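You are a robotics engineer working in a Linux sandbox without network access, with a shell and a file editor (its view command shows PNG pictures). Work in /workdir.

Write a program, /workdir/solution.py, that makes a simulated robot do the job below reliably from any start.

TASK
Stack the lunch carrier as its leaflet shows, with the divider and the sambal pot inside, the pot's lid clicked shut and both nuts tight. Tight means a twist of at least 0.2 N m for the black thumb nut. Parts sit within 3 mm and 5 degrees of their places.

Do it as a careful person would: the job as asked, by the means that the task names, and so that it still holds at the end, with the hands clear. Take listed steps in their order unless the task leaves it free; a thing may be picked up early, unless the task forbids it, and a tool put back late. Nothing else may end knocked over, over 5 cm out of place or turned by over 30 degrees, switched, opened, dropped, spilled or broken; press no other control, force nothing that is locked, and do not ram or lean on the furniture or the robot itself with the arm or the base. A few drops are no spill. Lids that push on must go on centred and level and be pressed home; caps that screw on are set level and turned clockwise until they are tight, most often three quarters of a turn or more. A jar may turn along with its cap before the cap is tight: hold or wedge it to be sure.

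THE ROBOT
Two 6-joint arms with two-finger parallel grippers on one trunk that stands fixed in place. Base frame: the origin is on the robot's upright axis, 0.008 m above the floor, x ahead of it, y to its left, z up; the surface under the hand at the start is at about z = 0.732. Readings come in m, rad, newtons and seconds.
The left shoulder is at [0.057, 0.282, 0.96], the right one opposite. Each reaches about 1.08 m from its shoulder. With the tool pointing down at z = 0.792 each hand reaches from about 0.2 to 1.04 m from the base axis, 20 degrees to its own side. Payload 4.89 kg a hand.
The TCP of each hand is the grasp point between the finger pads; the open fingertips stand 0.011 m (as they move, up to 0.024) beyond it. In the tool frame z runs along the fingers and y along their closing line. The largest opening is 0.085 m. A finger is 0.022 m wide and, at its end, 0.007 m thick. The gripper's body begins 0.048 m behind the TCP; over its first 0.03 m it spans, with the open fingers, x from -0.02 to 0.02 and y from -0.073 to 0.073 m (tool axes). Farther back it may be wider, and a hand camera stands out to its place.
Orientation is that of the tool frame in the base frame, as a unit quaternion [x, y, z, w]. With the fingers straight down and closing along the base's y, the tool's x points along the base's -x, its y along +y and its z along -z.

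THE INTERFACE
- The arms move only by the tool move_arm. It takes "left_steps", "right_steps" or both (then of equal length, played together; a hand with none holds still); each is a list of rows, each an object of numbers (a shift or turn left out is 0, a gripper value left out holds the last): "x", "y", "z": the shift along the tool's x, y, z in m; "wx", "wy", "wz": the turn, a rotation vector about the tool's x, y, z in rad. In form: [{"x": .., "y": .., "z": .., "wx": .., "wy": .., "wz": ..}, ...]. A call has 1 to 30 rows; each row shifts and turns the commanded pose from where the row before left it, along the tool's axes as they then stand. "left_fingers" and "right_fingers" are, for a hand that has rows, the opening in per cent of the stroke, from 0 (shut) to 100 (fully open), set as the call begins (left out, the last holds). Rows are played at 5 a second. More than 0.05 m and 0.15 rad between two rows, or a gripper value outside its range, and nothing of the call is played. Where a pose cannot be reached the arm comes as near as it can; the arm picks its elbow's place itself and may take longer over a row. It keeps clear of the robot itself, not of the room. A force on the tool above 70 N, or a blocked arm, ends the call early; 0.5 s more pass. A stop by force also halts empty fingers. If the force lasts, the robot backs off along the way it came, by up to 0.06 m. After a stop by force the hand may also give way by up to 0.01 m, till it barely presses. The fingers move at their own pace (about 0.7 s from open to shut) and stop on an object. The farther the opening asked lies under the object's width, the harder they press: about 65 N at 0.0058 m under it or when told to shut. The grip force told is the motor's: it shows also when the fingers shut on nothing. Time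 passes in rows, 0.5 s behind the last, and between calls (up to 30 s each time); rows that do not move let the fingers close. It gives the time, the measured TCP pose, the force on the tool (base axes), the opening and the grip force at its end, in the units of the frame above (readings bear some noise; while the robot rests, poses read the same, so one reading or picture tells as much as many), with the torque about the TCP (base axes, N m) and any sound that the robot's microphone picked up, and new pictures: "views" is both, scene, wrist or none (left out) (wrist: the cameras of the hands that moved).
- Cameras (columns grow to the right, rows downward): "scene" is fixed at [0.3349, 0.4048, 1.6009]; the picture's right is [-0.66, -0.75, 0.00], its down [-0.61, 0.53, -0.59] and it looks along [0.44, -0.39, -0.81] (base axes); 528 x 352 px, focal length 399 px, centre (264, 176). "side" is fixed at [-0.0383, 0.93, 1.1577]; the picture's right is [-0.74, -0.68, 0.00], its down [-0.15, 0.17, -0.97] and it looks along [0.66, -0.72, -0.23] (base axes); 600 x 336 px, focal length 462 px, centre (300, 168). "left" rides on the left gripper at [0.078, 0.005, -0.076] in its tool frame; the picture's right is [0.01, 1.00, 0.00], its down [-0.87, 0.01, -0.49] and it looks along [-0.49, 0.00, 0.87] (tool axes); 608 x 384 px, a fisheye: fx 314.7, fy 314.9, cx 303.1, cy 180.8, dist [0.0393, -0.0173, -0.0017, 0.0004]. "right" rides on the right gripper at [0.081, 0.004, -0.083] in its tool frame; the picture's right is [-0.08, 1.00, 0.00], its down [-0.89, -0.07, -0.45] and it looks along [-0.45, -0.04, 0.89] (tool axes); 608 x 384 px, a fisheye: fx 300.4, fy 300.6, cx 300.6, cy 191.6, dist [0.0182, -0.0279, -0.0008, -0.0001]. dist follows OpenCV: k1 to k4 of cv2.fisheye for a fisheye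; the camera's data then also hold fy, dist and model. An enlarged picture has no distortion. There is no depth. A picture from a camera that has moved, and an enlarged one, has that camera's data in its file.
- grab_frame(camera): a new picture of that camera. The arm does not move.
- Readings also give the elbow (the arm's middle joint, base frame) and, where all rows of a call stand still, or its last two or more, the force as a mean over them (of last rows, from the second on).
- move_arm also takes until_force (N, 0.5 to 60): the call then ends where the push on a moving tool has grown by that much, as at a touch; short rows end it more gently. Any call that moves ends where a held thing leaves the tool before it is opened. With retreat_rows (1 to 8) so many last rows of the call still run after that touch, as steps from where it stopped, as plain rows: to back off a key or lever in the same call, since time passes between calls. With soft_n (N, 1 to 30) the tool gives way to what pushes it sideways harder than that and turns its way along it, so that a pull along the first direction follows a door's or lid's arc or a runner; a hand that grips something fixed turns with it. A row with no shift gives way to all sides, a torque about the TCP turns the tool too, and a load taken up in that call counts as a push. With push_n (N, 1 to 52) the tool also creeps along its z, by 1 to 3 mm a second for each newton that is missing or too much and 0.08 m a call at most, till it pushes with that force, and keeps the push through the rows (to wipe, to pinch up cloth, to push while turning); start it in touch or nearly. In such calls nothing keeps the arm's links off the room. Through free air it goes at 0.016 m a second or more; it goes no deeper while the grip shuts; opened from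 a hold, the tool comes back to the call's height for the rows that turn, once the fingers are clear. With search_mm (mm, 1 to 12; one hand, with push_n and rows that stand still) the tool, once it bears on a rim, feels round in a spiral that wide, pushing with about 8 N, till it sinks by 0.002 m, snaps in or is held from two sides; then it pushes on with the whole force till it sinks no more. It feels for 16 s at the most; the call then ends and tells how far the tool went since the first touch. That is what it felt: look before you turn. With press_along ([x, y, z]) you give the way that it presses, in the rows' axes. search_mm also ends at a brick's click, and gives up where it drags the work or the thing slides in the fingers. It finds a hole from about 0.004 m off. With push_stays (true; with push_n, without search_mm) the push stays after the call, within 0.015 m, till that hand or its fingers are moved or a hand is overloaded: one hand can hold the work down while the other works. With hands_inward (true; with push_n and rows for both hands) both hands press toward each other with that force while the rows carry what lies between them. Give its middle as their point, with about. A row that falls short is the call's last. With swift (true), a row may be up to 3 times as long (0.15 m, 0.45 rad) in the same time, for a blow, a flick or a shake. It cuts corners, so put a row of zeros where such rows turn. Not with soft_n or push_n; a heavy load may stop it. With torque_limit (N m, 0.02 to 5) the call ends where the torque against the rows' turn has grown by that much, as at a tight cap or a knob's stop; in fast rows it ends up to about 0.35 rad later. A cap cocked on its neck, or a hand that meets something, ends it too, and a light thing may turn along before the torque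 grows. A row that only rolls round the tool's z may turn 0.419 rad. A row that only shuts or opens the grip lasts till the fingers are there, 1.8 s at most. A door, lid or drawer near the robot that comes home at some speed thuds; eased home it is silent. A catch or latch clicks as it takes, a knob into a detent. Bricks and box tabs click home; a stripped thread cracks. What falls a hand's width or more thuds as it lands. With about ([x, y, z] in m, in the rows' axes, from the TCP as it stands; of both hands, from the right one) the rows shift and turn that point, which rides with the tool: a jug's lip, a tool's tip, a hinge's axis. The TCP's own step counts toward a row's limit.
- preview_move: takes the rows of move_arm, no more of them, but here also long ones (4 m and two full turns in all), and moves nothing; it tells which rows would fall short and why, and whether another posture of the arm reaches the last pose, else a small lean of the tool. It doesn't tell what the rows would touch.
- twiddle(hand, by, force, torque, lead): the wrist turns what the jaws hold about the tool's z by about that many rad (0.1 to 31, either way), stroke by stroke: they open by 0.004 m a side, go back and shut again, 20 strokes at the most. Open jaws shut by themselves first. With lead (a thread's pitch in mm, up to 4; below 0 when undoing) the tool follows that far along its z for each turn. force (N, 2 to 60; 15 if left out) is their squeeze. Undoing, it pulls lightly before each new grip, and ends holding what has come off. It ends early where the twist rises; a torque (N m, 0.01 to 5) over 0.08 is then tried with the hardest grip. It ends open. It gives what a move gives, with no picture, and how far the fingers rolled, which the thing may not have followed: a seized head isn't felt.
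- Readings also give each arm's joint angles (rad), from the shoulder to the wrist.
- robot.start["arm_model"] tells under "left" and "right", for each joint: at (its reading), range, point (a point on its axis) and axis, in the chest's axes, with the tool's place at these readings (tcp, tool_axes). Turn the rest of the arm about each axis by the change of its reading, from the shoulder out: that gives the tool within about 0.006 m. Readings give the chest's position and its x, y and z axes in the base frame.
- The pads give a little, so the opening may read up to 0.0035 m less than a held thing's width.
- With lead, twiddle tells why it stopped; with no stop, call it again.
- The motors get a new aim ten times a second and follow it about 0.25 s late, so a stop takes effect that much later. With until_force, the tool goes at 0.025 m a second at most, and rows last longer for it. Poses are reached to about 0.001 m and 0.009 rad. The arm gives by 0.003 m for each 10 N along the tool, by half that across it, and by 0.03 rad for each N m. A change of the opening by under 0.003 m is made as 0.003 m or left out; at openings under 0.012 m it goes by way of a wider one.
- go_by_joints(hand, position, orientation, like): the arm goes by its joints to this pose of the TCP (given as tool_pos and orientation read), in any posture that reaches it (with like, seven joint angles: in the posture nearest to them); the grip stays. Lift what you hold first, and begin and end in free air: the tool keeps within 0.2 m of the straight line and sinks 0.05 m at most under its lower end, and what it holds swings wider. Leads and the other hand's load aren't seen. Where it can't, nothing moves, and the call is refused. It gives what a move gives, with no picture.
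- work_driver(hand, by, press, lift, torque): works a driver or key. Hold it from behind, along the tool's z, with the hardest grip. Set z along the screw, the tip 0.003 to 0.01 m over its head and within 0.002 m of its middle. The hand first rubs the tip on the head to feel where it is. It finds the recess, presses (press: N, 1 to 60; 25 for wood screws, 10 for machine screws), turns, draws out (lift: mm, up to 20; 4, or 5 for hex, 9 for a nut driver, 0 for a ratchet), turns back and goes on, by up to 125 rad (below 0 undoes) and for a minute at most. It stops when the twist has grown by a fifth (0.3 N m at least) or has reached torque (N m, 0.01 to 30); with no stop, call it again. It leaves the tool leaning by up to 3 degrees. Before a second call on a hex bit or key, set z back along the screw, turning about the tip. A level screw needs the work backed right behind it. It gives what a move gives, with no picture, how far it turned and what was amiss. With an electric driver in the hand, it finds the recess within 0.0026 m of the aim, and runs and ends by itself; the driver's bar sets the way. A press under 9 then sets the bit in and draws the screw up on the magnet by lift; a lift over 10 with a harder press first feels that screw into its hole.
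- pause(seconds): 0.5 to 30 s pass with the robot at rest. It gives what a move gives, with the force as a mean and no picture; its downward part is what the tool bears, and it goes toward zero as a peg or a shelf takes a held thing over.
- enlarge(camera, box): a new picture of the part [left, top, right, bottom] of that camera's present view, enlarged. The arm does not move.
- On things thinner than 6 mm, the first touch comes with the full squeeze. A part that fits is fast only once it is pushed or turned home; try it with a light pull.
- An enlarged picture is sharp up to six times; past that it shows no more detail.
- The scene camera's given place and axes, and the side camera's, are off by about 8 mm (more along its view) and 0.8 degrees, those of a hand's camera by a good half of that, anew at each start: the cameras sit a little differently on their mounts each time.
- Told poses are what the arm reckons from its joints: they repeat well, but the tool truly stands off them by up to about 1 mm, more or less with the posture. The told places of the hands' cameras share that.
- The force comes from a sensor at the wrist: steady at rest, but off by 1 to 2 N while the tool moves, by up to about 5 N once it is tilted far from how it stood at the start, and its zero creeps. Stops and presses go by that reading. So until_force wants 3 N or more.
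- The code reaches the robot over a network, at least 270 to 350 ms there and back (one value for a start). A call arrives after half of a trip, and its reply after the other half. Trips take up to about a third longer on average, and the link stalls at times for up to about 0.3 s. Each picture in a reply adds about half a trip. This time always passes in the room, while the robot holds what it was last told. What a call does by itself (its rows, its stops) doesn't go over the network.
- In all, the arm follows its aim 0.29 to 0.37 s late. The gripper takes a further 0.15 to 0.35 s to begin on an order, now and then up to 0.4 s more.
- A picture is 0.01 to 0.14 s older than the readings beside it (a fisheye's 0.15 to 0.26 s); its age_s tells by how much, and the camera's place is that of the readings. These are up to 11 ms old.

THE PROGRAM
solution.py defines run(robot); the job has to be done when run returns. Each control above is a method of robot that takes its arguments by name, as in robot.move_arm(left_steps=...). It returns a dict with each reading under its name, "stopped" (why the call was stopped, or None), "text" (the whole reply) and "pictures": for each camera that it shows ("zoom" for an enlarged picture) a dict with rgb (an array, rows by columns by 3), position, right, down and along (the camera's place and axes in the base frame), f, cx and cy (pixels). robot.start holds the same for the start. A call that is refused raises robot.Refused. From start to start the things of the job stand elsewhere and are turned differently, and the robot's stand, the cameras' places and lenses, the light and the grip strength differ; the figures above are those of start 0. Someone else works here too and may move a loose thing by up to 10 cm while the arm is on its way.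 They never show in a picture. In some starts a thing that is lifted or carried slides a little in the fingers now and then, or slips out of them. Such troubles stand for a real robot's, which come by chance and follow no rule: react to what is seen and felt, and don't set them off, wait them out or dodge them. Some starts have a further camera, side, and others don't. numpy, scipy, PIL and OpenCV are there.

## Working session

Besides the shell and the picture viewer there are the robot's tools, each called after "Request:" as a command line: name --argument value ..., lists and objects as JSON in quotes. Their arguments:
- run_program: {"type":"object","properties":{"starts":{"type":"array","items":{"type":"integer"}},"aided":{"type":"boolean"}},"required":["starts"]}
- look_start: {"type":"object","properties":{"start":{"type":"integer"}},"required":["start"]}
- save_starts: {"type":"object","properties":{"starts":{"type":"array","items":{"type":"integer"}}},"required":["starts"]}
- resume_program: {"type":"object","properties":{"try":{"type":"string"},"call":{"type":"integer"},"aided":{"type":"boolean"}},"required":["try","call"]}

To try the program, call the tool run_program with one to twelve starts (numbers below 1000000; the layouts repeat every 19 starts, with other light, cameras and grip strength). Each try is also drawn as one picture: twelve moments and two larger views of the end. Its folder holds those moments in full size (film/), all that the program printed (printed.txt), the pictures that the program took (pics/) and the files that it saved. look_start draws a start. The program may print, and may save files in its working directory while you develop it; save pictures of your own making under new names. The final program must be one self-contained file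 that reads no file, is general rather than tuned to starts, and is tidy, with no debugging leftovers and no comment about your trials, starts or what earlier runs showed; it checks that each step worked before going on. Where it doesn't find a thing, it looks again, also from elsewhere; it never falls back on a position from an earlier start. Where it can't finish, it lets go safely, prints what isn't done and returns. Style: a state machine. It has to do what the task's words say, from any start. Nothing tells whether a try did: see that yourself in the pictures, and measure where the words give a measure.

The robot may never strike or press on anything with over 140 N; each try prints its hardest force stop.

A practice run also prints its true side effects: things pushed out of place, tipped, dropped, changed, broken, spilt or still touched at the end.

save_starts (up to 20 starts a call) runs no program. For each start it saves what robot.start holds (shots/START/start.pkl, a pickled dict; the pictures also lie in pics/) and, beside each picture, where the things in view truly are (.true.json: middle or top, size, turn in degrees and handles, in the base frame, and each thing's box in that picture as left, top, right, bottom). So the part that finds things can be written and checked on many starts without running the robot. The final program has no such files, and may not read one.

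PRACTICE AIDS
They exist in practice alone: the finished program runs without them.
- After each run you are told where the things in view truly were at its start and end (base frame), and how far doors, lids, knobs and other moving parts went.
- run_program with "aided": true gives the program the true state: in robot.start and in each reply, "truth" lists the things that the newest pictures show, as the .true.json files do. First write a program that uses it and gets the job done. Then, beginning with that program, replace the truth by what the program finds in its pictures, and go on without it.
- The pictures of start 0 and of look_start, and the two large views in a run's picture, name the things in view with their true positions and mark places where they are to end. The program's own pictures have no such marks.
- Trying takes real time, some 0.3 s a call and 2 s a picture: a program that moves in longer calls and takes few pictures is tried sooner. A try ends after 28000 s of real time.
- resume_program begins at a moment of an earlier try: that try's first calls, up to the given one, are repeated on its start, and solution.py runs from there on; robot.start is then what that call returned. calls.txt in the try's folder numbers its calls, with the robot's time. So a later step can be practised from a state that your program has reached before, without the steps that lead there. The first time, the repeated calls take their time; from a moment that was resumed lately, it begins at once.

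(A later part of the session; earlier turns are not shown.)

```bash
cd /workdir && cat src/40_hand.py src/45_plan.py src/48_scene.py
```

```text
# ---------------------------------------------------------------- an arm with its gripper and camera

class Setback(Exception):
    """Something didn't go as planned; `state` is where the job takes it up again."""

    def __init__(self, reason, state=None):
        super().__init__(reason)
        self.state = state


def row_between(a, b):
    step = inverse(a) @ b
    return dict(zip(("x", "y", "z", "wx", "wy", "wz"), np.r_[step[:3, 3], rotvec_of(step)].round(8).tolist()))


SIDE_ROOM = {"left": 0.46, "right": 0.34}    # how far out a wrist goes without need; the right one is near a wall


class Hand:
    def __init__(self, robot, name):
        self.robot, self.name = robot, name
        self.side = 1 if name == "left" else -1
        self.read(robot.start)
        self.lens = robot.start["pictures"][name]
        self.bracket = inverse(self.pose) @ View(self.lens).told
        self.shoulder = np.add(robot.start["chest position"], robot.start["arm_model"][name]["point"][0])
        self.mount = np.eye(4)
        self.load = None    # what it holds, as a body in the tool's axes
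        self.heard = ""
        self.unloaded, self.untwisted = self.force, self.torque

    def read(self, reply):
        def reading(key):
            return reply[f"{self.name}_{key}"]

        self.reply = reply
        self.pose = frame(reading("tool_pos"), Rotation.from_quat(reading("orientation")).as_matrix())
        self.opening, self.grasp = max(reading("opening"), 0.0), reading("grasp_force")
        self.force, self.torque = np.array(reading("force")), np.array(reading("wrist_torque"))

    @property
    def held(self):
        return self.load.at(self.pose @ self.load.pose)

    @property
    def grips_something(self):
        return self.opening > 1.2 * MM and self.grasp > 0.8

    @property
    def borne(self):
        """The force that has come on the tool since it last set out to feel for something."""
        return self.force - self.unloaded

    def touch_points(self):
        """Points on the tip of the open finger that has just met something."""
        side = -np.sign((self.torque - self.untwisted) @ self.pose[:3, 0])
        return apply(self.pose, [(x, side * (self.opening / 2 + 5 * MM), fingertip(self.opening)) for x in (-0.01, 0.01)])

    def blocks(self, opening=None):
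        """Boxes round the hand as it is, with its load, or round the bare hand at another opening."""
        blocks = hand_blocks(opening or self.opening, self.bracket)
        if self.load and not opening:
            corners = self.load.corners() / MM
            blocks.append(Block(corners.min(axis=0), corners.max(axis=0), lines=[]))
        return blocks

    def field(self, carrier):
        """The corners of the rectangle in which this hand looks for things."""
        near, far = carrier.position[1] + np.sort([0.54 * self.side, -0.28 * self.side])
        return np.array([0.34, near]), np.array([1.12, far])

    def overhang(self, pose, needed=(0, 0, 0)):
        """How far the wrist stands farther out than both its side room and the point where it is needed."""
        return max(self.side * wrist_of(pose)[1] - max(SIDE_ROOM[self.name], self.side * needed[1]), 0)

    def kept_in(self, pose, needed=(0, 0, 0)):
        return self.drawn_in(shifted(pose, -self.side * self.overhang(pose, needed) * Y))

    def wrist_joints(self, pose):
        """The places of the wrist's two bends with the tool at this pose, and the axis of the elbow."""
        way = wrist_of(pose) - self.shoulder
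        bearing = np.arctan2(way[1], way[0]) + self.side * np.arcsin(min(0.135 / np.hypot(*way[:2]), 1))
        across = np.array([-np.sin(bearing), np.cos(bearing), 0])
        return wrist_of(pose), wrist_of(pose) - 0.1 * unit(np.cross(pose[:3, 2], across)), across

    def spine(self, pose):
        """Points along the middle of the gripper's body and of the wrist."""
        outer, inner, _ = self.wrist_joints(pose)
        return np.vstack([np.linspace(apply(pose, -0.12 * Z), outer, 4), np.linspace(outer, inner, 3)])

    def reaches(self, pose):
        """Whether the upper arm and the forearm span the way to this pose, with the wrist's roll in its range."""
        _, inner, across = self.wrist_joints(pose)
        span = inner - self.shoulder
        return np.linalg.norm(span - across * (span @ across)) < 0.805 and abs(hand_yaw(pose)) < 2.3

    def drawn_in(self, pose):
        """The pose, moved toward the shoulder as far as is needed to reach it."""
        inward = 5 * MM * unit((self.shoulder - pose[:3, 3]) * [1, 1, 0])
        for _ in range(80):
            if self.reaches(pose):
                break
            pose = shifted(pose, inward)
        return pose

    def play(self, rows, width=None, **options):
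        """Plays rows of move_arm; tells why they were cut short, if they were."""
        if width is not None:
            options[f"{self.name}_fingers"] = float(np.clip(100 * width / 0.085, 0, 100))
        for first in range(0, len(rows), 30):
            self.read(self.robot.move_arm(**{f"{self.name}_steps": rows[first:first + 30]}, **options))
            self.heard += self.reply.get("heard") or ""
            if self.reply["stopped"]:
                break
        return self.reply["stopped"]

    def rows(self, legs):
        """The rows that lead through the legs, each a goal and the longest stride toward it."""
        rows, start = [], self.pose
        for goal, stride in legs:
            poses = between(start, goal, stride)
            rows += map(row_between, poses, poses[1:])
            start = goal
        return rows

    def move(self, *goals, stride=None, width=None, rest=2):
        """Goes through free air; the rows of rest at the end let the arm settle."""
        stride = stride or (0.048 if self.load is None else 0.032)
        rows = [{}] * (width is not None) + self.rows([(goal, stride) for goal in goals]) + [{}] * rest
        stopped = self.play(rows, width)
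        if stopped:
            raise Setback(f"the {self.name} arm was {stopped}")

    def feel(self, *legs, force=4.0):
        """Goes slowly until the tool meets something; tells whether it did."""
        self.unloaded, self.untwisted = self.force, self.torque
        return bool(self.play(self.rows(legs), until_force=force))

    def bear_down(self, push):
        """Bears with about this push on what the tool has felt; tells whether it got the push."""
        for attempt in range(6):
            if self.borne[2] > 0.8 * push or attempt and self.borne[2] < 0.2 * push:
                break
            self.move(shifted(self.pose, (self.borne - push * Z) * [0.15, 0.15, 0.4] * MM))
        return self.borne[2] > 0.6 * push

    def swing(self, stroke, angle, width=None, pace=0.41, **options):
        """Sets the fingers, then turns by this angle clockwise round the stroke's axis; tells whether it was stopped."""
        count = int(abs(angle) / (min(pace, 0.14) if stroke.lean else pace)) + 1
        rows = [{}] * (width is not None) + [row_between(stroke.start, stroke.at(angle / count))] * count
        return bool(self.play(rows, width, **options))

    def twist_about(self, point):
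        """The torque that the tool feels about the upright through this point."""
        return self.torque[2] + np.cross(self.pose[:3, 3] - point, self.force)[2]

    def set_fingers(self, width):
        self.play([{}], width)

    def grip(self, width, squeezes, firm=2.2):
        """Closes on a thing in steps until the grip's force passes `firm`; tells whether the thing is held."""
        for squeeze in squeezes:
            if squeeze < np.inf:
                self.set_fingers(width + 2.5 * MM)
            self.set_fingers(max(width - squeeze * MM, 0))
            if self.grasp > firm:
                break
        return self.grips_something

    def view_from(self, pose, picture=None):
        """The camera's view with the tool at this pose; without a picture, only to tell what it would show."""
        view = View(picture or self.lens, self.mount)
        if picture is None:
            view.pose = pose @ self.bracket @ self.mount
        hide_gripper(view, pose, self.opening)
        view.record = (self.name, pose, self.opening)  #DEV
        return view

    def look(self):
        view = self.view_from(self.pose, self.robot.grab_frame(camera=self.name)["pictures"][self.name])
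        if self.load is not None:
            view.hide(self.held.corners())
        return view

    def enlarged(self, points):
        """An enlarged picture of as many of these points as the camera sees."""
        view = self.view_from(self.pose)
        pixels = view.project(points)
        low = np.clip(pixels.min(axis=0), 0, view.size - 60)
        high = np.clip(pixels.max(axis=0), low + 60, view.size)
        return self.robot.enlarge(camera=self.name, box=[int(edge) for edge in (*low, *high)])["pictures"]["zoom"]

    def zoom(self, points):
        return self.view_from(self.pose, self.enlarged(points))


# ---------------------------------------------------------------- planning ways, views and grips

SLACK = 7.0         # mm by which the fingers open wider than what they let go
APPROACH = 0.045    # the straight last part of the way to a grip


def clearance(blocks, poses, cloud, least=20.0):
    """The least distance (mm, up to `least`) between a cloud of points and the hand's boxes at any of these poses."""
    corners = np.vstack([block.corners() for block in blocks])
    low, high = corners.min(axis=0), corners.max(axis=0)
    for pose in poses:
        local = apply(inverse(pose), cloud) / MM
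        local = local[np.all((local > low - least) & (local < high + least), axis=1)]
        least = min(block.distances(local).min(initial=least) for block in blocks)
    return least


def route(hand, goal, cloud):
    """Waypoints to a goal: straight where that is free, else up, across and down."""
    def above(pose, z):
        heights = [height for height in (pose[2, 3] + 0.06, z) if pose[2, 3] < height <= z]
        return [pose] + [hand.drawn_in(at_height(pose, height)) for height in heights]

    blocks = hand.blocks()
    for z in np.arange(min(hand.pose[2, 3], goal[2, 3], 1.1), 1.12, 0.012):
        up, down = above(hand.pose, z), above(goal, z)
        if clearance(blocks, between(up[-1], down[-1], 0.015), cloud) > 13:
            break
    corners = [side[-1:] * (len(side) > 1) for side in (up, down)]
    return up[1:] + corners[0] + corners[1] + down[::-1]


def viewpoints(hand, marks, facing, cloud, distance):
    """Two poses, turned like `facing` and well apart, from which the camera sees most of the marks."""
    middle, blocks, options = marks.mean(axis=0), hand.blocks(), []
    for ahead in (0.35, 0.2, 0.5, 0.05, 0.65):
        for aside in (-0.28, 0.28, 0, -0.52, 0.52, -0.72, 0.72):
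            sight = hand.bracket[:3, 3] + distance * unit([-np.tan(ahead), np.tan(aside), 1])
            pose = hand.kept_in(shifted(facing, middle - apply(facing, sight)), middle - 0.04 * hand.side * Y)
            while clearance(blocks, between(pose, shifted(pose, 0.1 * Z), 0.03), cloud) < 18:
                pose = hand.drawn_in(shifted(pose, 0.01 * Z))
            view = hand.view_from(pose)
            seen = view.shows(view.project(marks), 12)
            if hand.load is not None:
                seen &= ~hand.load.at(pose @ hand.load.pose).covers(marks, view.eye)
            worth = seen.mean() - 0.1 * abs(ahead - 0.35) - 0.3 * max(abs(aside) - 0.28, 0)
            options.append((worth - 0.5 * np.linalg.norm(view.eye - middle), unit(view.eye - middle), pose))
    pair = max(((a, b) for a in options for b in options),
               key=lambda pair: pair[0][0] + pair[1][0] + 1.5 * min(np.linalg.norm(pair[0][1] - pair[1][1]), 0.45))
    return sorted((option[2] for option in pair), key=lambda pose: gap(pose, hand.pose)[0])


def crowding(room):
    """The cost of working with so many millimetres of room."""
    return np.inf if room < 1 else (max(10 - room, 0) / 6) ** 2


def best_seat(hand, step, carrier, in_hand, cloud):
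    """The cost and the yaw of the handiest way to set down a part that lies in the hand like this."""
    blocks = hand.blocks((step.part.width * carrier.scale + SLACK) * MM)
    seat = step.seat + 0.5 * step.proud * Z
    best = np.inf, 0.0
    for yaw in np.radians(np.arange(0, 360, 10 if step.part.is_round else 180)):
        tool = upright(carrier.point(seat), yaw_of(carrier.pose) + yaw) @ inverse(in_hand)
        over = shifted(tool, (ROD_TOP + 10 - seat[2]) * MM * carrier.scale * Z)
        cost = 0.06 * hand_yaw(tool) ** 2 + (0 if hand.reaches(over) else 1 + 50 * gap(over, hand.drawn_in(over))[0])
        if cost < best[0] and hand.reaches(tool):
            best = min(best, (cost + crowding(clearance(blocks, between(tool, over, 0.02), cloud)), yaw))
    return best


def grip_pose(part, body, middle, yaw, lean):
    """The tool's pose for a grip; with a lean, the lower corners of the pads go no deeper than without."""
    depth = (part.depth * body.scale - 9 * abs(np.sin(lean))) / np.cos(lean) * MM
    beyond = fingertip(part.width * MM * body.scale)
    return body.pose @ hand_pose(np.multiply(middle, MM * body.scale), yaw, lean) @ frame((depth - beyond) * Z)


def grips(part, body):
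    """The ways to take a part: a cost, the tool's pose, and a label shared by those that set it down alike."""
    lying = body.at(body.pose @ inverse(part.stance_at(body.scale)))
    for index, (middle, yaw, cost) in enumerate(part.holds):
        for lean in (0, 0.15, 0.3, 0.45, 0.53, 0.6, -0.3):
            tool = grip_pose(part, lying, middle, yaw, lean)
            awkward = 0.8 * abs(lean) + 0.06 * hand_yaw(tool) ** 2 + 3 * tool[2, 1] ** 2
            yield cost + awkward, tool, (0 if part.is_round else index, lean)


def access_cost(hand, blocks, tool, table, cloud):
    """The cost of bringing the hand's boxes to this pose along the tool's axis, clear of the table and the cloud."""
    before, wrist = tool @ frame(-APPROACH * Z), hand.spine(tool)[-3:]
    corners = np.vstack([block.corners() for block in blocks]) * MM
    if (not all(hand.reaches(pose) for pose in (tool, before, shifted(tool, APPROACH * Z)))
            or np.any(apply(tool, corners)[:, 2] < table + np.clip(-0.45 * corners[:, 2], -9 * MM, 15 * MM))
            or wrist[:, 2].min() < table + 0.08 or np.linalg.norm(cloud[:, None] - wrist, axis=2).min() < 0.06):
        return np.inf
    return 20 * hand.overhang(before, tool[:3, 3]) + crowding(clearance(blocks, between(tool, before, 0.02), cloud))


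def best_grip(hand, part, body, table, cloud, seat_cost=lambda in_hand: 0.0):
    """The cost and the tool's pose of the grip that leaves most room, both here and where the part is to go."""
    blocks = hand.blocks((part.width * body.scale + part.gape) * MM)
    best, seat_costs = (np.inf, None), {}
    for cost, tool, label in sorted(grips(part, body), key=lambda grip: grip[0]):
        cost += 20 * hand.overhang(hand_pose(tool[:3, 3]), body.position)
        if cost < best[0]:
            cost += access_cost(hand, blocks, tool, table, cloud)
        if cost < best[0] and label not in seat_costs:
            seat_costs[label] = seat_cost(inverse(tool) @ body.pose)
        if cost < best[0] and cost + seat_costs[label] < best[0]:
            best = cost + seat_costs[label], tool
    return best


def foot_of(body):
    """The point under a body's middle at the height of its lowest corner."""
    corners = body.corners()
    return np.r_[corners.mean(axis=0)[:2], corners[:, 2].min()]


def best_righting(hand, part, body, places, table, cloud):
    """How to turn a fallen part up by a right angle, in that the hand leans from one side over to the other.

    Gives the cost, the tool's pose for the grip, and the part's pose when it is set down at one of the places."""
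    blocks = hand.blocks((part.width * body.scale + part.gape) * MM)
    depth = part.depth * body.scale * MM
    upside_down = tilt_of(body.pose) > 2.2
    bearing = np.arctan2(body.pose[1, 2], body.pose[0, 2])
    yaws = bearing + np.arange(0, 6.2, np.pi / 6 if tilt_of(body.pose) > 3 else np.pi)
    best = np.inf, None, None
    for yaw, lean in product(yaws, np.arange(-1.05, 0.71, 0.175)):
        middle = body.point(part.holds[0][0])
        middle[2] = max(middle[2], foot_of(body)[2] + depth * np.cos(lean) + (9 * abs(np.sin(lean)) + 2) * MM)
        tool = hand_pose(middle, yaw, lean) @ frame((depth - fingertip(part.width * body.scale * MM)) * Z)
        in_hand = inverse(tool) @ body.pose
        needed = np.arctan2(-in_hand[0, 2], -in_hand[2, 2])
        needed -= upside_down * np.copysign(np.pi / 2, needed)
        last = round(float(np.clip(needed, -1.0, 0.62)), 2)
        cost = 0.06 * hand_yaw(tool) ** 2 + 0.3 * (lean ** 2 + last ** 2) + 15 * (needed - last) ** 2
        if abs(needed - last) > 0.45 or cost >= best[0]:
            continue
        cost += access_cost(hand, blocks, tool, table, cloud)
        for place, turned in product(places, np.arange(-1.8, 1.9, 0.6)):
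            if cost + 0.06 * turned ** 2 < best[0]:
                rest = hand_pose((0, 0, 0), turned, last) @ in_hand
                rest = shifted(rest, place - foot_of(body.at(rest)))
                total = cost + 0.06 * turned ** 2 + access_cost(hand, blocks, rest @ inverse(in_hand), table, cloud)
                if total < best[0]:
                    best = total, tool, rest
    return best


def best_drag(hand, body, table, cloud):
    """The tool's pose with shut fingers on top of a body, and the way that leads the body into the open."""
    points, home = body.cloud()[::3], unit((hand.shoulder - body.position) * [1, 1, 0])
    near = np.vstack([cloud[np.linalg.norm(cloud - body.position, axis=1) < 0.2], hand.shoulder])

    def room(way):
        return min(np.linalg.norm(near[:, None] - points - way, axis=2).min(), 0.04)

    way = max(circle_of(0, 0.04), key=lambda way: room(way) + room(way / 4) + 0.3 * way @ home)
    top = np.r_[foot_of(body)[:2], points[:, 2].max()]
    tools = [hand_pose(top, yaw, lean) @ frame((9 * MM * np.sign(lean), 0, -fingertip(0)))
             for lean in (0, 0.3, 0.6) for yaw in (0, -0.5, 0.5, -1, 1, -1.6, 1.6)]
    costs = [sum(access_cost(hand, hand.blocks(0.1 * MM), shifted(tool, by), table, cloud) for by in (0 * way, way))
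             for tool in tools]
    return tools[np.argmin(costs)] if min(costs) < np.inf else None, way


def best_meeting(giver, taker, table, cloud, seat_cost):
    """The poses in which one hand offers the divider, slanting with its top edge up, and the other takes it."""
    roll = turn(-np.copysign(np.pi / 4, giver.load.pose[1, 2]) * X)
    best = np.inf, None, None
    for yaw in np.arange(-2.2, 2.21, 0.275):
        offer = hand_pose((0.56, 0, 1.02), yaw) @ roll
        aside = giver.side * wrist_of(offer)[1]
        if aside > 0.06 and giver.reaches(offer):
            near = np.vstack([cloud, Body(giver.blocks(giver.opening + SLACK * MM), offer).cloud()])
            cost, grip = best_grip(taker, DIVIDER, giver.load.at(offer @ giver.load.pose), table, near, seat_cost)
            if cost - 5 * aside < best[0]:
                best = cost - 5 * aside, offer, grip
    return best[1:]


@dataclass
class Stroke:
    """A clockwise turn of the tool, from a pose, round the upright through a point."""
    start: np.ndarray
    axis: np.ndarray
    angle: float
    lean: float

    def at(self, angle):
        return frame(self.axis) @ turn(-angle * Z) @ frame(-self.axis) @ self.start

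    def angle_of(self, pose):
        return wrap(hand_yaw(self.start) - hand_yaw(pose))

    def moved(self, by):
        return replace(self, start=shifted(self.start, by), axis=self.axis + by)


def best_stroke(hand, nut, cloud):
    """The cost and the course of the longest, most upright stroke round a nut on its seat."""
    blocks = hand.blocks((NUT.width * nut.scale + SLACK) * MM)
    best = np.inf, None
    for lean in (0, 0.1, 0.2, 0.35, 0.5):
        poses = []
        for yaw in np.arange(2.2, -2.2, -0.075):
            pose = grip_pose(NUT, nut, 12 * Z, yaw, lean)
            free = hand.reaches(shifted(pose, 0.025 * Z)) and clearance(blocks, [pose], cloud) > 4
            poses = poses + [pose] if free else []
            if len(poses) > 6 and 2 * lean + 10 / len(poses) < best[0]:
                best = 2 * lean + 10 / len(poses), Stroke(poses[0], nut.position, 0.075 * (len(poses) - 1), lean)
    return best


def best_hold(hand, carrier, cloud, turner, stroke):
    """The cost and the tool's pose with which shut fingers bear on the green lid, well clear of the turning hand."""
    blocks, options = hand.blocks(0.1 * MM), []
    local = carrier.local(cloud)
    cloud = cloud[(local[:, 2] > LID_TOP + 2) | (np.linalg.norm(local[:, :2], axis=1) > 66)]
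    turning = [stroke.at(angle) for angle in np.linspace(0, stroke.angle, 5)]
    swept = np.vstack([Body(turner.blocks(0.035), pose).cloud()[::3] for pose in turning])
    spine = np.vstack([turner.spine(pose) for pose in turning])
    places = carrier.point(circle_of(LID_TOP * Z, 48, 18))
    for place, yaw, lean in product(places, np.arange(0.3, 1.9, 0.3), np.arange(0.35, 1.15, 0.15)):
        pose = hand_pose(place, -hand.side * yaw, lean) @ frame((-9 * MM, 0, -fingertip(0)))
        apart = np.linalg.norm(hand.spine(pose)[:, None] - spine, axis=2).min()
        if apart > 0.15 and hand.reaches(shifted(pose, 0.03 * Z)):
            options.append((lean + (max(0.2 - apart, 0) / 0.05) ** 2 + 20 * hand.overhang(pose), pose))
    best = np.inf, None
    for cost, pose in sorted(options, key=lambda option: option[0]):
        if cost < best[0]:
            way = [pose, shifted(pose, 0.015 * Z), shifted(pose, 0.015 * Z) @ frame(-0.04 * Z)]
            cost += crowding(clearance(blocks, way, cloud)) + crowding(clearance(blocks, way, swept, 40) / 2 - 10)
        if cost < best[0]:
            best = cost, pose
    return best


# ---------------------------------------------------------------- what is known of the table

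class Scene:
    """The carrier with what is stacked on it, and the likeliest places of the parts that are still loose."""

    def __init__(self):
        self.carrier = None
        self.done, self.to_do = [], leaflet()
        self.guesses = {}
        self.bumps = []     # points at which a finger has met something unforeseen

    @property
    def table(self):
        return self.carrier.position[2]

    def on_carrier(self, solids):
        return Body(solids, self.carrier.pose, self.carrier.scale)

    def stack(self, added=(), but=None):
        """The carrier with what is on it, with some more solids, or without the part of one step."""
        latest = {step.place: step for step in self.done if but is None or step.place != but.place}
        solids = [solid.moved(step.raised * Z) if step.raised else solid for step in latest.values() for solid in step.solids]
        return self.on_carrier(GREEN_TIN.solids + solids + list(added))

    def top_storey(self):
        """The topmost tin or lid, and the height (mm) from which its cues count."""
        storeys = [(step.part, step.seat[2]) for step in self.done if step.part.ears]
        return storeys[-1] if storeys else (GREEN_TIN, BASE_HEIGHT - TIN_HEIGHT)

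    def stack_marks(self):
        """Points that a view of the carrier should take in."""
        part, base = self.top_storey()
        tips = [circle_of((side * ROD_X, 0, ROD_TOP), 9, 6) for side in (-1, 1)]
        return self.carrier.point(np.vstack(tips + [circle_of((base + part.height) * Z, 72)]))

    def loose(self):
        wanted = Counter(step.part for step in self.to_do if step.action == "fit")
        return [body for part, bodies in self.guesses.items() for body in bodies[:wanted[part]]]

    def cloud(self, but=None):
        """Points on everything that the hands have to keep clear of."""
        bodies = [] if self.carrier is None else [self.stack()] + self.loose()
        return np.vstack([np.zeros((0, 3))] + self.bumps + [body.cloud() for body in bodies if body is not but])

    def free_places(self, body):
        """Places where there is room to set this body down: in front of the carrier, or where it lies."""
        places = [np.array([0.5, self.carrier.position[1] + aside, self.table]) for aside in (0, -0.1, 0.1, -0.2)]
        room = np.linalg.norm(body.corners() - foot_of(body), axis=1).max() + 0.01
        cloud = self.cloud(but=body)
        return [place for place in places + [foot_of(body)] if np.linalg.norm(cloud - place, axis=1).min() > room]

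    def is_taken(self, point):
        """Whether this point is the middle of a small part that an earlier step has put in its place."""
        middles = [step.seat + step.part.middle + step.raised * Z for step in self.done if step.part.is_round]
        return any(np.linalg.norm(self.carrier.local(point) - middle) < 11 for middle in middles)

    def on_top(self, part, views):
        """Where these views of the carrier show the part lying in its topmost tin or on its lid."""
        top, base = self.top_storey()
        middle = self.carrier.point((PLATE if top is GREEN_TIN else base + FLOOR) * Z)
        return [body for look in part.looks if not part.ears
                for body in spot(look, views, middle[:2] - 0.06, middle[:2] + 0.06, [middle[2]], [self.carrier.scale], 2)]

    def strayed(self, part, hand, views):
        """Where these views of the table show the part fallen over, or lying on other things."""
        bases = self.table + np.array([0, 0.012, 0.03, 0.05] if part.fallen else [0.025, 0.04, 0.055])
        return spot(part.looks[-1], views, *hand.field(self.carrier), bases, [self.carrier.scale], 3)

    def add_guesses(self, part, bodies, views=()):
        """Adds places at which the part may be; those that fall on other things count for less."""
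        others = [body for body in [self.carrier] + self.loose() if body not in self.guesses[part]]
        others = np.vstack([body.cloud()[:, :2] for body in others])
        likely = [body for body in bodies if body.match > part.faintest and (not views or has_colour(part, body, views))]
        for body in likely:
            if np.linalg.norm(others - body.point(part.middle)[:2], axis=1).min() < 10 * MM:
                body.match *= 0.62
        self.guesses[part] = sorted(self.guesses[part] + likely, key=lambda body: -body.match)

    def take_stock(self, hand, views):
        """Notes where the views show this hand's parts; large parts go first, since they hide look-alikes."""
        parts = {step.part for step in self.to_do if step.hand == hand.name and step.action == "fit"}
        self.guesses.update({part: [] for part in parts})
        for part in sorted(parts, key=LARGE_FIRST.index):
            found = spot(part, views, *hand.field(self.carrier), [self.table, self.table + 0.01], [self.carrier.scale], 6)
            self.add_guesses(part, found, views)
            log("stock", part.name, [(b.position.round(3).tolist(), round(float(b.match), 2)) for b in self.guesses[part]])  #DEV
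```

```bash
cd /workdir && sed -n 1,330p src/50_job.py
```

```text
# ---------------------------------------------------------------- the job

TABLE_HEIGHTS = (0.73, 0.745)
SCALES = (0.93, 0.97, 1.01, 1.05)
STATIONS = [(0.5, 0.36), (0.76, 0.32), (0.5, 0.06), (0.68, 0.04)]
FOUND = 0.55        # the share of its edges that a thing has to show to be recognised,
CONFIRMED = 0.45    # the share that will do for a part where it is expected,
STILL_THERE = 0.3   # and for the whole stack, many of whose edges are faint
PATIENCE = 12       # setbacks in one step before the job is given up
NEAR_SEAT = 2.5     # mm over its seat from which on a nut may come down at any stroke
OVERRUN = 4.0       # mm of thread past its seat after which a nut is taken to be turning idly
NUDGE = 0.08        # rad: the steps in which a nut is tightened


class State(Enum):
    CALIBRATE = auto()
    FIND_CARRIER = auto()
    SEARCH = auto()
    FIND_PART = auto()
    PICK = auto()
    DRAG = auto()
    HAND_OVER = auto()
    INSPECT = auto()
    CARRY = auto()
    ALIGN = auto()
    INSERT = auto()
    RELEASE = auto()
    PRESS = auto()
    REACH_NUT = auto()
    STEADY = auto()
    RUN_DOWN = auto()
    TIGHTEN = auto()
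    LET_UP = auto()
    CHECK = auto()
    SET_DOWN = auto()
    FINISH = auto()
    GIVE_UP = auto()
    END = auto()


def widened(points, by):
    middle = points.mean(axis=0)
    return points + by * unit(points - middle)


def is_tight(twists):
    return any(np.sum(np.greater(twists, twist)) >= count for twist, count in TIGHT.items())


class Job:
    """Each state is the method of the same name; it returns the next state or raises a Setback."""

    def __init__(self, robot):
        self.robot = robot
        self.hands = {name: Hand(robot, name) for name in ("left", "right")}
        self.scene = Scene()
        self.setbacks = Counter()
        self.interrupted = State.FIND_PART
        self.sweeps = {}
        self.carrier_views = []
        self.target = self.rest = self.seat = None
        self.stroke = self.hold = None

    @property
    def tries(self):
        """How often the present step has been set back."""
        return self.setbacks[len(self.scene.done)]

    @property
    def step(self):
        return self.scene.to_do[0]

    @property
    def hand(self):
        return self.hands[self.step.hand]

    @property
    def part(self):
        """The part of the present step, as it is held standing or fallen over."""
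        fallen = self.target is not None and tilt_of(self.target.pose) > FALLEN
        return self.step.part.looks[-1 if fallen else 0]

    def other(self, hand):
        return self.hands["left" if hand.name == "right" else "right"]

    def size(self, millimetres):
        return millimetres * MM * self.scene.carrier.scale

    def run(self, state=State.CALIBRATE):
        while state is not State.END:
            enter(self, state)  #DEV
            try:
                state = getattr(self, state.name.lower())()
            except Setback as setback:
                state = self.recover(state, setback)
            except self.robot.Refused as refusal:
                state = self.recover(state, Setback(refusal))

    def recover(self, state, setback):
        print(f"{state.name.lower()}: {setback}")
        log("SETBACK", setback)  #DEV
        self.setbacks[len(self.scene.done)] += 1
        if state in (State.FINISH, State.GIVE_UP):
            return State.END
        lost = self.hand.load and not self.hand.grips_something
        if lost:
            self.hand.load = None
        self.stroke = None
        if self.tries > PATIENCE:
            return State.GIVE_UP
        if self.hold is not None:
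            return State.LET_UP
        if setback.state is State.FIND_CARRIER:
            self.interrupted = state
        return State.SEARCH if lost else setback.state or state

    # ---- moves and looks that several states use

    def travel(self, hand, goal, **options):
        hand.move(*route(hand, goal, self.scene.cloud()), **options)

    def park(self, hand):
        home = hand_pose((0.44, SIDE_ROOM[hand.name] * hand.side, 1.05))
        if gap(hand.pose, home)[0] > 0.02:
            self.travel(hand, home, rest=0)

    def make_room(self, hand):
        self.park(self.other(hand))

    def sweep(self, hand):
        """Pictures of this hand's side of the table; after each setback they are taken from other places."""
        self.make_room(hand)
        change = 0.07 * np.sin(2.2 * self.setbacks.total())
        views = []
        for x, y in STATIONS:
            station = hand_pose((x - abs(change) / 2, (y + change) * hand.side, 1.045), 6 * change)
            self.travel(hand, hand.kept_in(station))
            views.append(hand.look())
        return views

    def two_views(self, hand, marks, facing=hand_pose((0, 0, 0))):
        views = []
        for pose in viewpoints(hand, marks, facing, self.scene.cloud(), 0.22):
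            self.travel(hand, pose)
            views += screened([hand.zoom(widened(marks, 6 * MM))], [hand.held] if hand.load else [])
        return views

    def examine(self, guess):
        """The part near a guess, or None. One that doesn't stand plainly is looked at from a second side."""
        hand, part, views = self.hand, self.step.part, []
        for yaw in (0, 1.2 * hand.side):
            marks = widened(guess.corners(), 0.028 if part.ears or self.tries else 8 * MM)
            views += self.two_views(hand, marks, hand_pose((0, 0, 0), yaw))
            if self.tries:
                guess = respot(part, guess, views, 0.02, np.arange(-3, 4) * 8 * MM)
            body = locate(part, guess, views)
            likeness = respot(part, body, views).match
            found = body.match > FOUND + max(part.faintest - likeness, 0) and has_colour(part, body, views)
            note("part", body, views, likeness=likeness, found=found)  #DEV
            if body.match < 0.7 * FOUND or found and tilt_of(body.pose) < 0.33:
                break
        return body if found and not self.scene.is_taken(body.point(part.middle)) else None

    def measure_carrier(self, hand, facing, added=()):
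        scene = self.scene
        self.carrier_views = views = self.two_views(hand, scene.stack_marks(), facing)
        stack = fit(scene.stack(added, but=self.step), views, leeway(4, 1.5, 0, 0.04), 5 * MM)
        stack = polish(stack, views, leeway(2, 1, 0, 0.02))
        note("stack", stack, views)  #DEV
        if stack.match < STILL_THERE:
            raise Setback("the carrier isn't where it was", State.FIND_CARRIER)
        scene.carrier = scene.carrier.at(stack.pose)

    def measure_load(self, views):
        """Finds how the part lies in the fingers; tells how far that is from how it was thought to lie."""
        hand, before = self.hand, self.hand.held
        held = in_fingers(self.part, before, hand.pose, hand.opening, views)
        note("load", held, views, twist_of=inverse(hand.pose) @ held.pose @ inverse(hand.load.pose))  #DEV
        if held.match < CONFIRMED or not hand.grips_something:
            raise Setback(f"the {self.step.part.name} isn't in the fingers as it should be", State.SET_DOWN)
        hand.load = held.at(inverse(hand.pose) @ held.pose)
        return np.linalg.norm(held.corners() - before.corners(), axis=1).max()

    def over_seat(self, height):
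        """The tool's pose that holds the part so many millimetres over its seat."""
        return shifted(self.seat, self.size(height) * Z) @ inverse(self.hand.load.pose)

    def seat_cost(self, hand):
        """What it costs this hand to seat the part, as a function of how that lies in its fingers."""
        cloud = self.scene.stack().cloud()
        return lambda in_hand: best_seat(hand, self.step, self.scene.carrier, in_hand, cloud)[0]

    def choose_grip(self):
        """The tool's pose for taking the part; notes where the part is set down if it can't be used as it is."""
        hand, part, body, scene = self.hand, self.part, self.target, self.scene
        cloud, self.rest = scene.cloud(but=body), body.pose
        if part is self.step.part:
            cost, grip = best_grip(hand, part, body, scene.table, cloud, self.seat_cost(hand))
        elif part is DIVIDER.fallen:
            cost, grip = best_grip(hand, part, body, scene.table, cloud)
        else:
            cost, grip, self.rest = best_righting(hand, part, body, scene.free_places(body), scene.table, cloud)
        log("grip", cost, None if grip is None else np.r_[hand_yaw(grip), np.arctan2(-grip[2, 0], -grip[2, 2]), self.rest[:3, 3], tilt_of(self.rest)])  #DEV
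        if cost == np.inf:
            raise Setback(f"there is no room to take the {part.name}", State.DRAG if self.tries else State.SEARCH)
        return grip

    def choose_seat(self):
        scene, step = self.scene, self.step
        cost, yaw = best_seat(self.hand, step, scene.carrier, self.hand.load.pose, scene.stack().cloud())
        log("seat", cost, yaw)  #DEV
        self.seat = upright(scene.carrier.point(step.seat), yaw_of(scene.carrier.pose) + yaw)

    def look_at_seat(self, proud):
        """Measures the carrier and the part set on it, which may stand so far (mm) over its seat.

        After a setback it looks from another side."""
        hand, step, scene = self.hand, self.step, self.scene
        diagonal = wrap(yaw_of(scene.carrier.pose) + np.pi / 4, np.pi / 2)
        facing = hand_pose((0, 0, 0), diagonal - np.copysign(np.pi / 2, diagonal) * (self.tries % 2))
        self.make_room(hand)
        self.measure_carrier(hand, facing, [] if proud else step.solids)
        views = screened(self.carrier_views, [scene.stack(but=step)])
        self.seat = upright(scene.carrier.point(step.seat), yaw_of(scene.carrier.pose))
        rough, fine = leeway(3, 3, 0.05, 0.05), leeway(2, 2, 0.03, 0.02)
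        if step.part is DIVIDER:    # its ends are hidden in the slots
            rough[1] = fine[1] = 0
        guess = Body(step.part.solids, self.seat, scene.carrier.scale)
        body = best_of(fit(guess.at(shifted(self.seat, by * MM * Z)), views, rough) for by in np.arange(0, proud + 7, 3))
        body = polish(body, views, fine)
        note("check", body, views, twist_of=inverse(self.seat) @ body.pose)  #DEV
        return body

    def sits(self, body, proud):
        """Whether the part is in its place, or no more than so many millimetres over it."""
        off = inverse(self.seat) @ body.pose
        angle = tilt_of(off) if self.step.part.is_round else gap(self.seat, body.pose)[1]
        doubt = self.step.part.doubt
        return (body.match > CONFIRMED and np.linalg.norm(off[:2, 3]) < 3 * MM and angle < 0.07
                and -doubt < off[2, 3] / MM < proud + doubt)

    def seated_part(self, proud):
        """The part in its place. If two looks show that it isn't, it has to be taken again."""
        for _ in range(2):
            body = self.look_at_seat(proud)
            if self.sits(body, proud):
                self.step.raised = (self.step.part is NUT) * (body.position[2] - self.seat[2, 3]) / self.size(1)
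                return body
            self.setbacks[len(self.scene.done)] += 1
        raise Setback(f"the {self.step.part.name} isn't in its place",
                      State.SEARCH if self.step.action == "fit" else State.REACH_NUT)

    def let_go(self):
        hand, part = self.hand, self.part
        hand.set_fingers(max(self.size(part.width) + SLACK * MM, 14 * MM))
        hand.load = None
        hand.move(hand.pose @ frame(-self.size(2 * part.depth + 12) * Z), stride=8 * MM, rest=0)

    def keep_steady(self):
        """Keeps up the other hand's push on the lid; it is harder after each setback."""
        hand, holder = self.hand, self.other(self.hand)
        if hand.reply["time"] > holder.reply["time"]:
            holder.read(hand.reply)
        if not holder.bear_down(20 + 2 * self.tries):
            raise Setback("the steadying hand has lost the lid")

    def swing_back(self, turned):
        """Lets go of the nut and returns to where the stroke begins."""
        hand = self.hand
        if not hand.grips_something:
            raise Setback("the nut has left the fingers")
        hand.swing(self.stroke, -turned, self.size(NUT.width) + SLACK * MM)
        self.step.raised -= PITCH * turned / (2 * np.pi)

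    # ---- states

    def calibrate(self):
        for hand in self.hands.values():
            if hand.name in self.sweeps:
                continue
            sweep, views, station = self.sweep(hand), [], at_height(hand.pose, 1.01)[:3, 3]
            pads, tool = View(hand.enlarged(apply(hand.pose, [(0, -0.058, -0.01), (0, 0.058, -0.01)]))), hand.pose
            for yaw in (-0.55, -1.6, 1.6, 0.55):
                hand.move(hand_pose(station, yaw))
                views.append(hand.zoom(apply(hand.pose, circle_of((-0.06, 0, 0.25), 0.17))))
            mount = calibrate(views + sweep, Level(station - 0.3, station + 0.3, 0.75, 0.7 * MM), pads, tool)
            if mount is None:
                raise Setback(f"the {hand.name} camera's place couldn't be measured")
            hand.mount, self.sweeps[hand.name] = mount, sweep
            for view in sweep:
                view.pose = view.told @ mount
        return State.FIND_CARRIER

    def find_carrier(self):
        scene, first = self.scene, self.scene.carrier is None
        hand = self.other(self.hand) if self.hand.load else self.hand
        top, base = scene.top_storey()
        storeys = [solid.moved(step.seat) for step in scene.done if step.part.ears for solid in step.part.core]
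        ears = [solid.moved(step.seat) for step in scene.done
                for solid in (step.part.core if step.part is HANDLE else step.part.ears)]
        whole = Part("carrier", GREEN_TIN.core + storeys, top.cues, RODS + ears)
        views = sum(self.sweeps.values(), []) if first and not self.setbacks else self.sweep(hand)
        tables, scales = (TABLE_HEIGHTS, SCALES) if first else ([scene.table], [scene.carrier.scale])
        lift = base * MM * np.mean(scales)
        last = scene.carrier
        for guess in spot(top, views, (0.45, -0.25), (0.98, 0.28), np.add(tables, lift), scales, 4):
            if top is GREEN_TIN and not has_colour(top, guess, views):
                continue
            scene.carrier = Body(GREEN_TIN.solids, shifted(guess.pose, -lift * Z), guess.scale)
            marks = scene.carrier.point(np.vstack([circle_of(z * Z, 80) for z in (BASE_HEIGHT, ROD_TOP)]))
            close = []
            for aside in np.linspace(-0.075, 0.075, 4):
                hand.move(hand.drawn_in(hand_pose(scene.carrier.position + (-0.03, aside, 0.25 if first else 0.3))))
                close.append(hand.zoom(marks))
            body = locate(whole, scene.carrier, close, 0.03 if first else 0.0)
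            note("carrier", body, close)  #DEV
            if body.match > (STILL_THERE if storeys else FOUND) and tilt_of(body.pose) < 0.03:
                scene.carrier = Body(GREEN_TIN.solids, body.pose, body.scale)
                break
        else:
            scene.carrier = last
            raise Setback("the carrier wasn't found")
        if first:
            for name, sweep in self.sweeps.items():
                scene.take_stock(self.hands[name], sweep)
        return self.interrupted

    def search(self):
```

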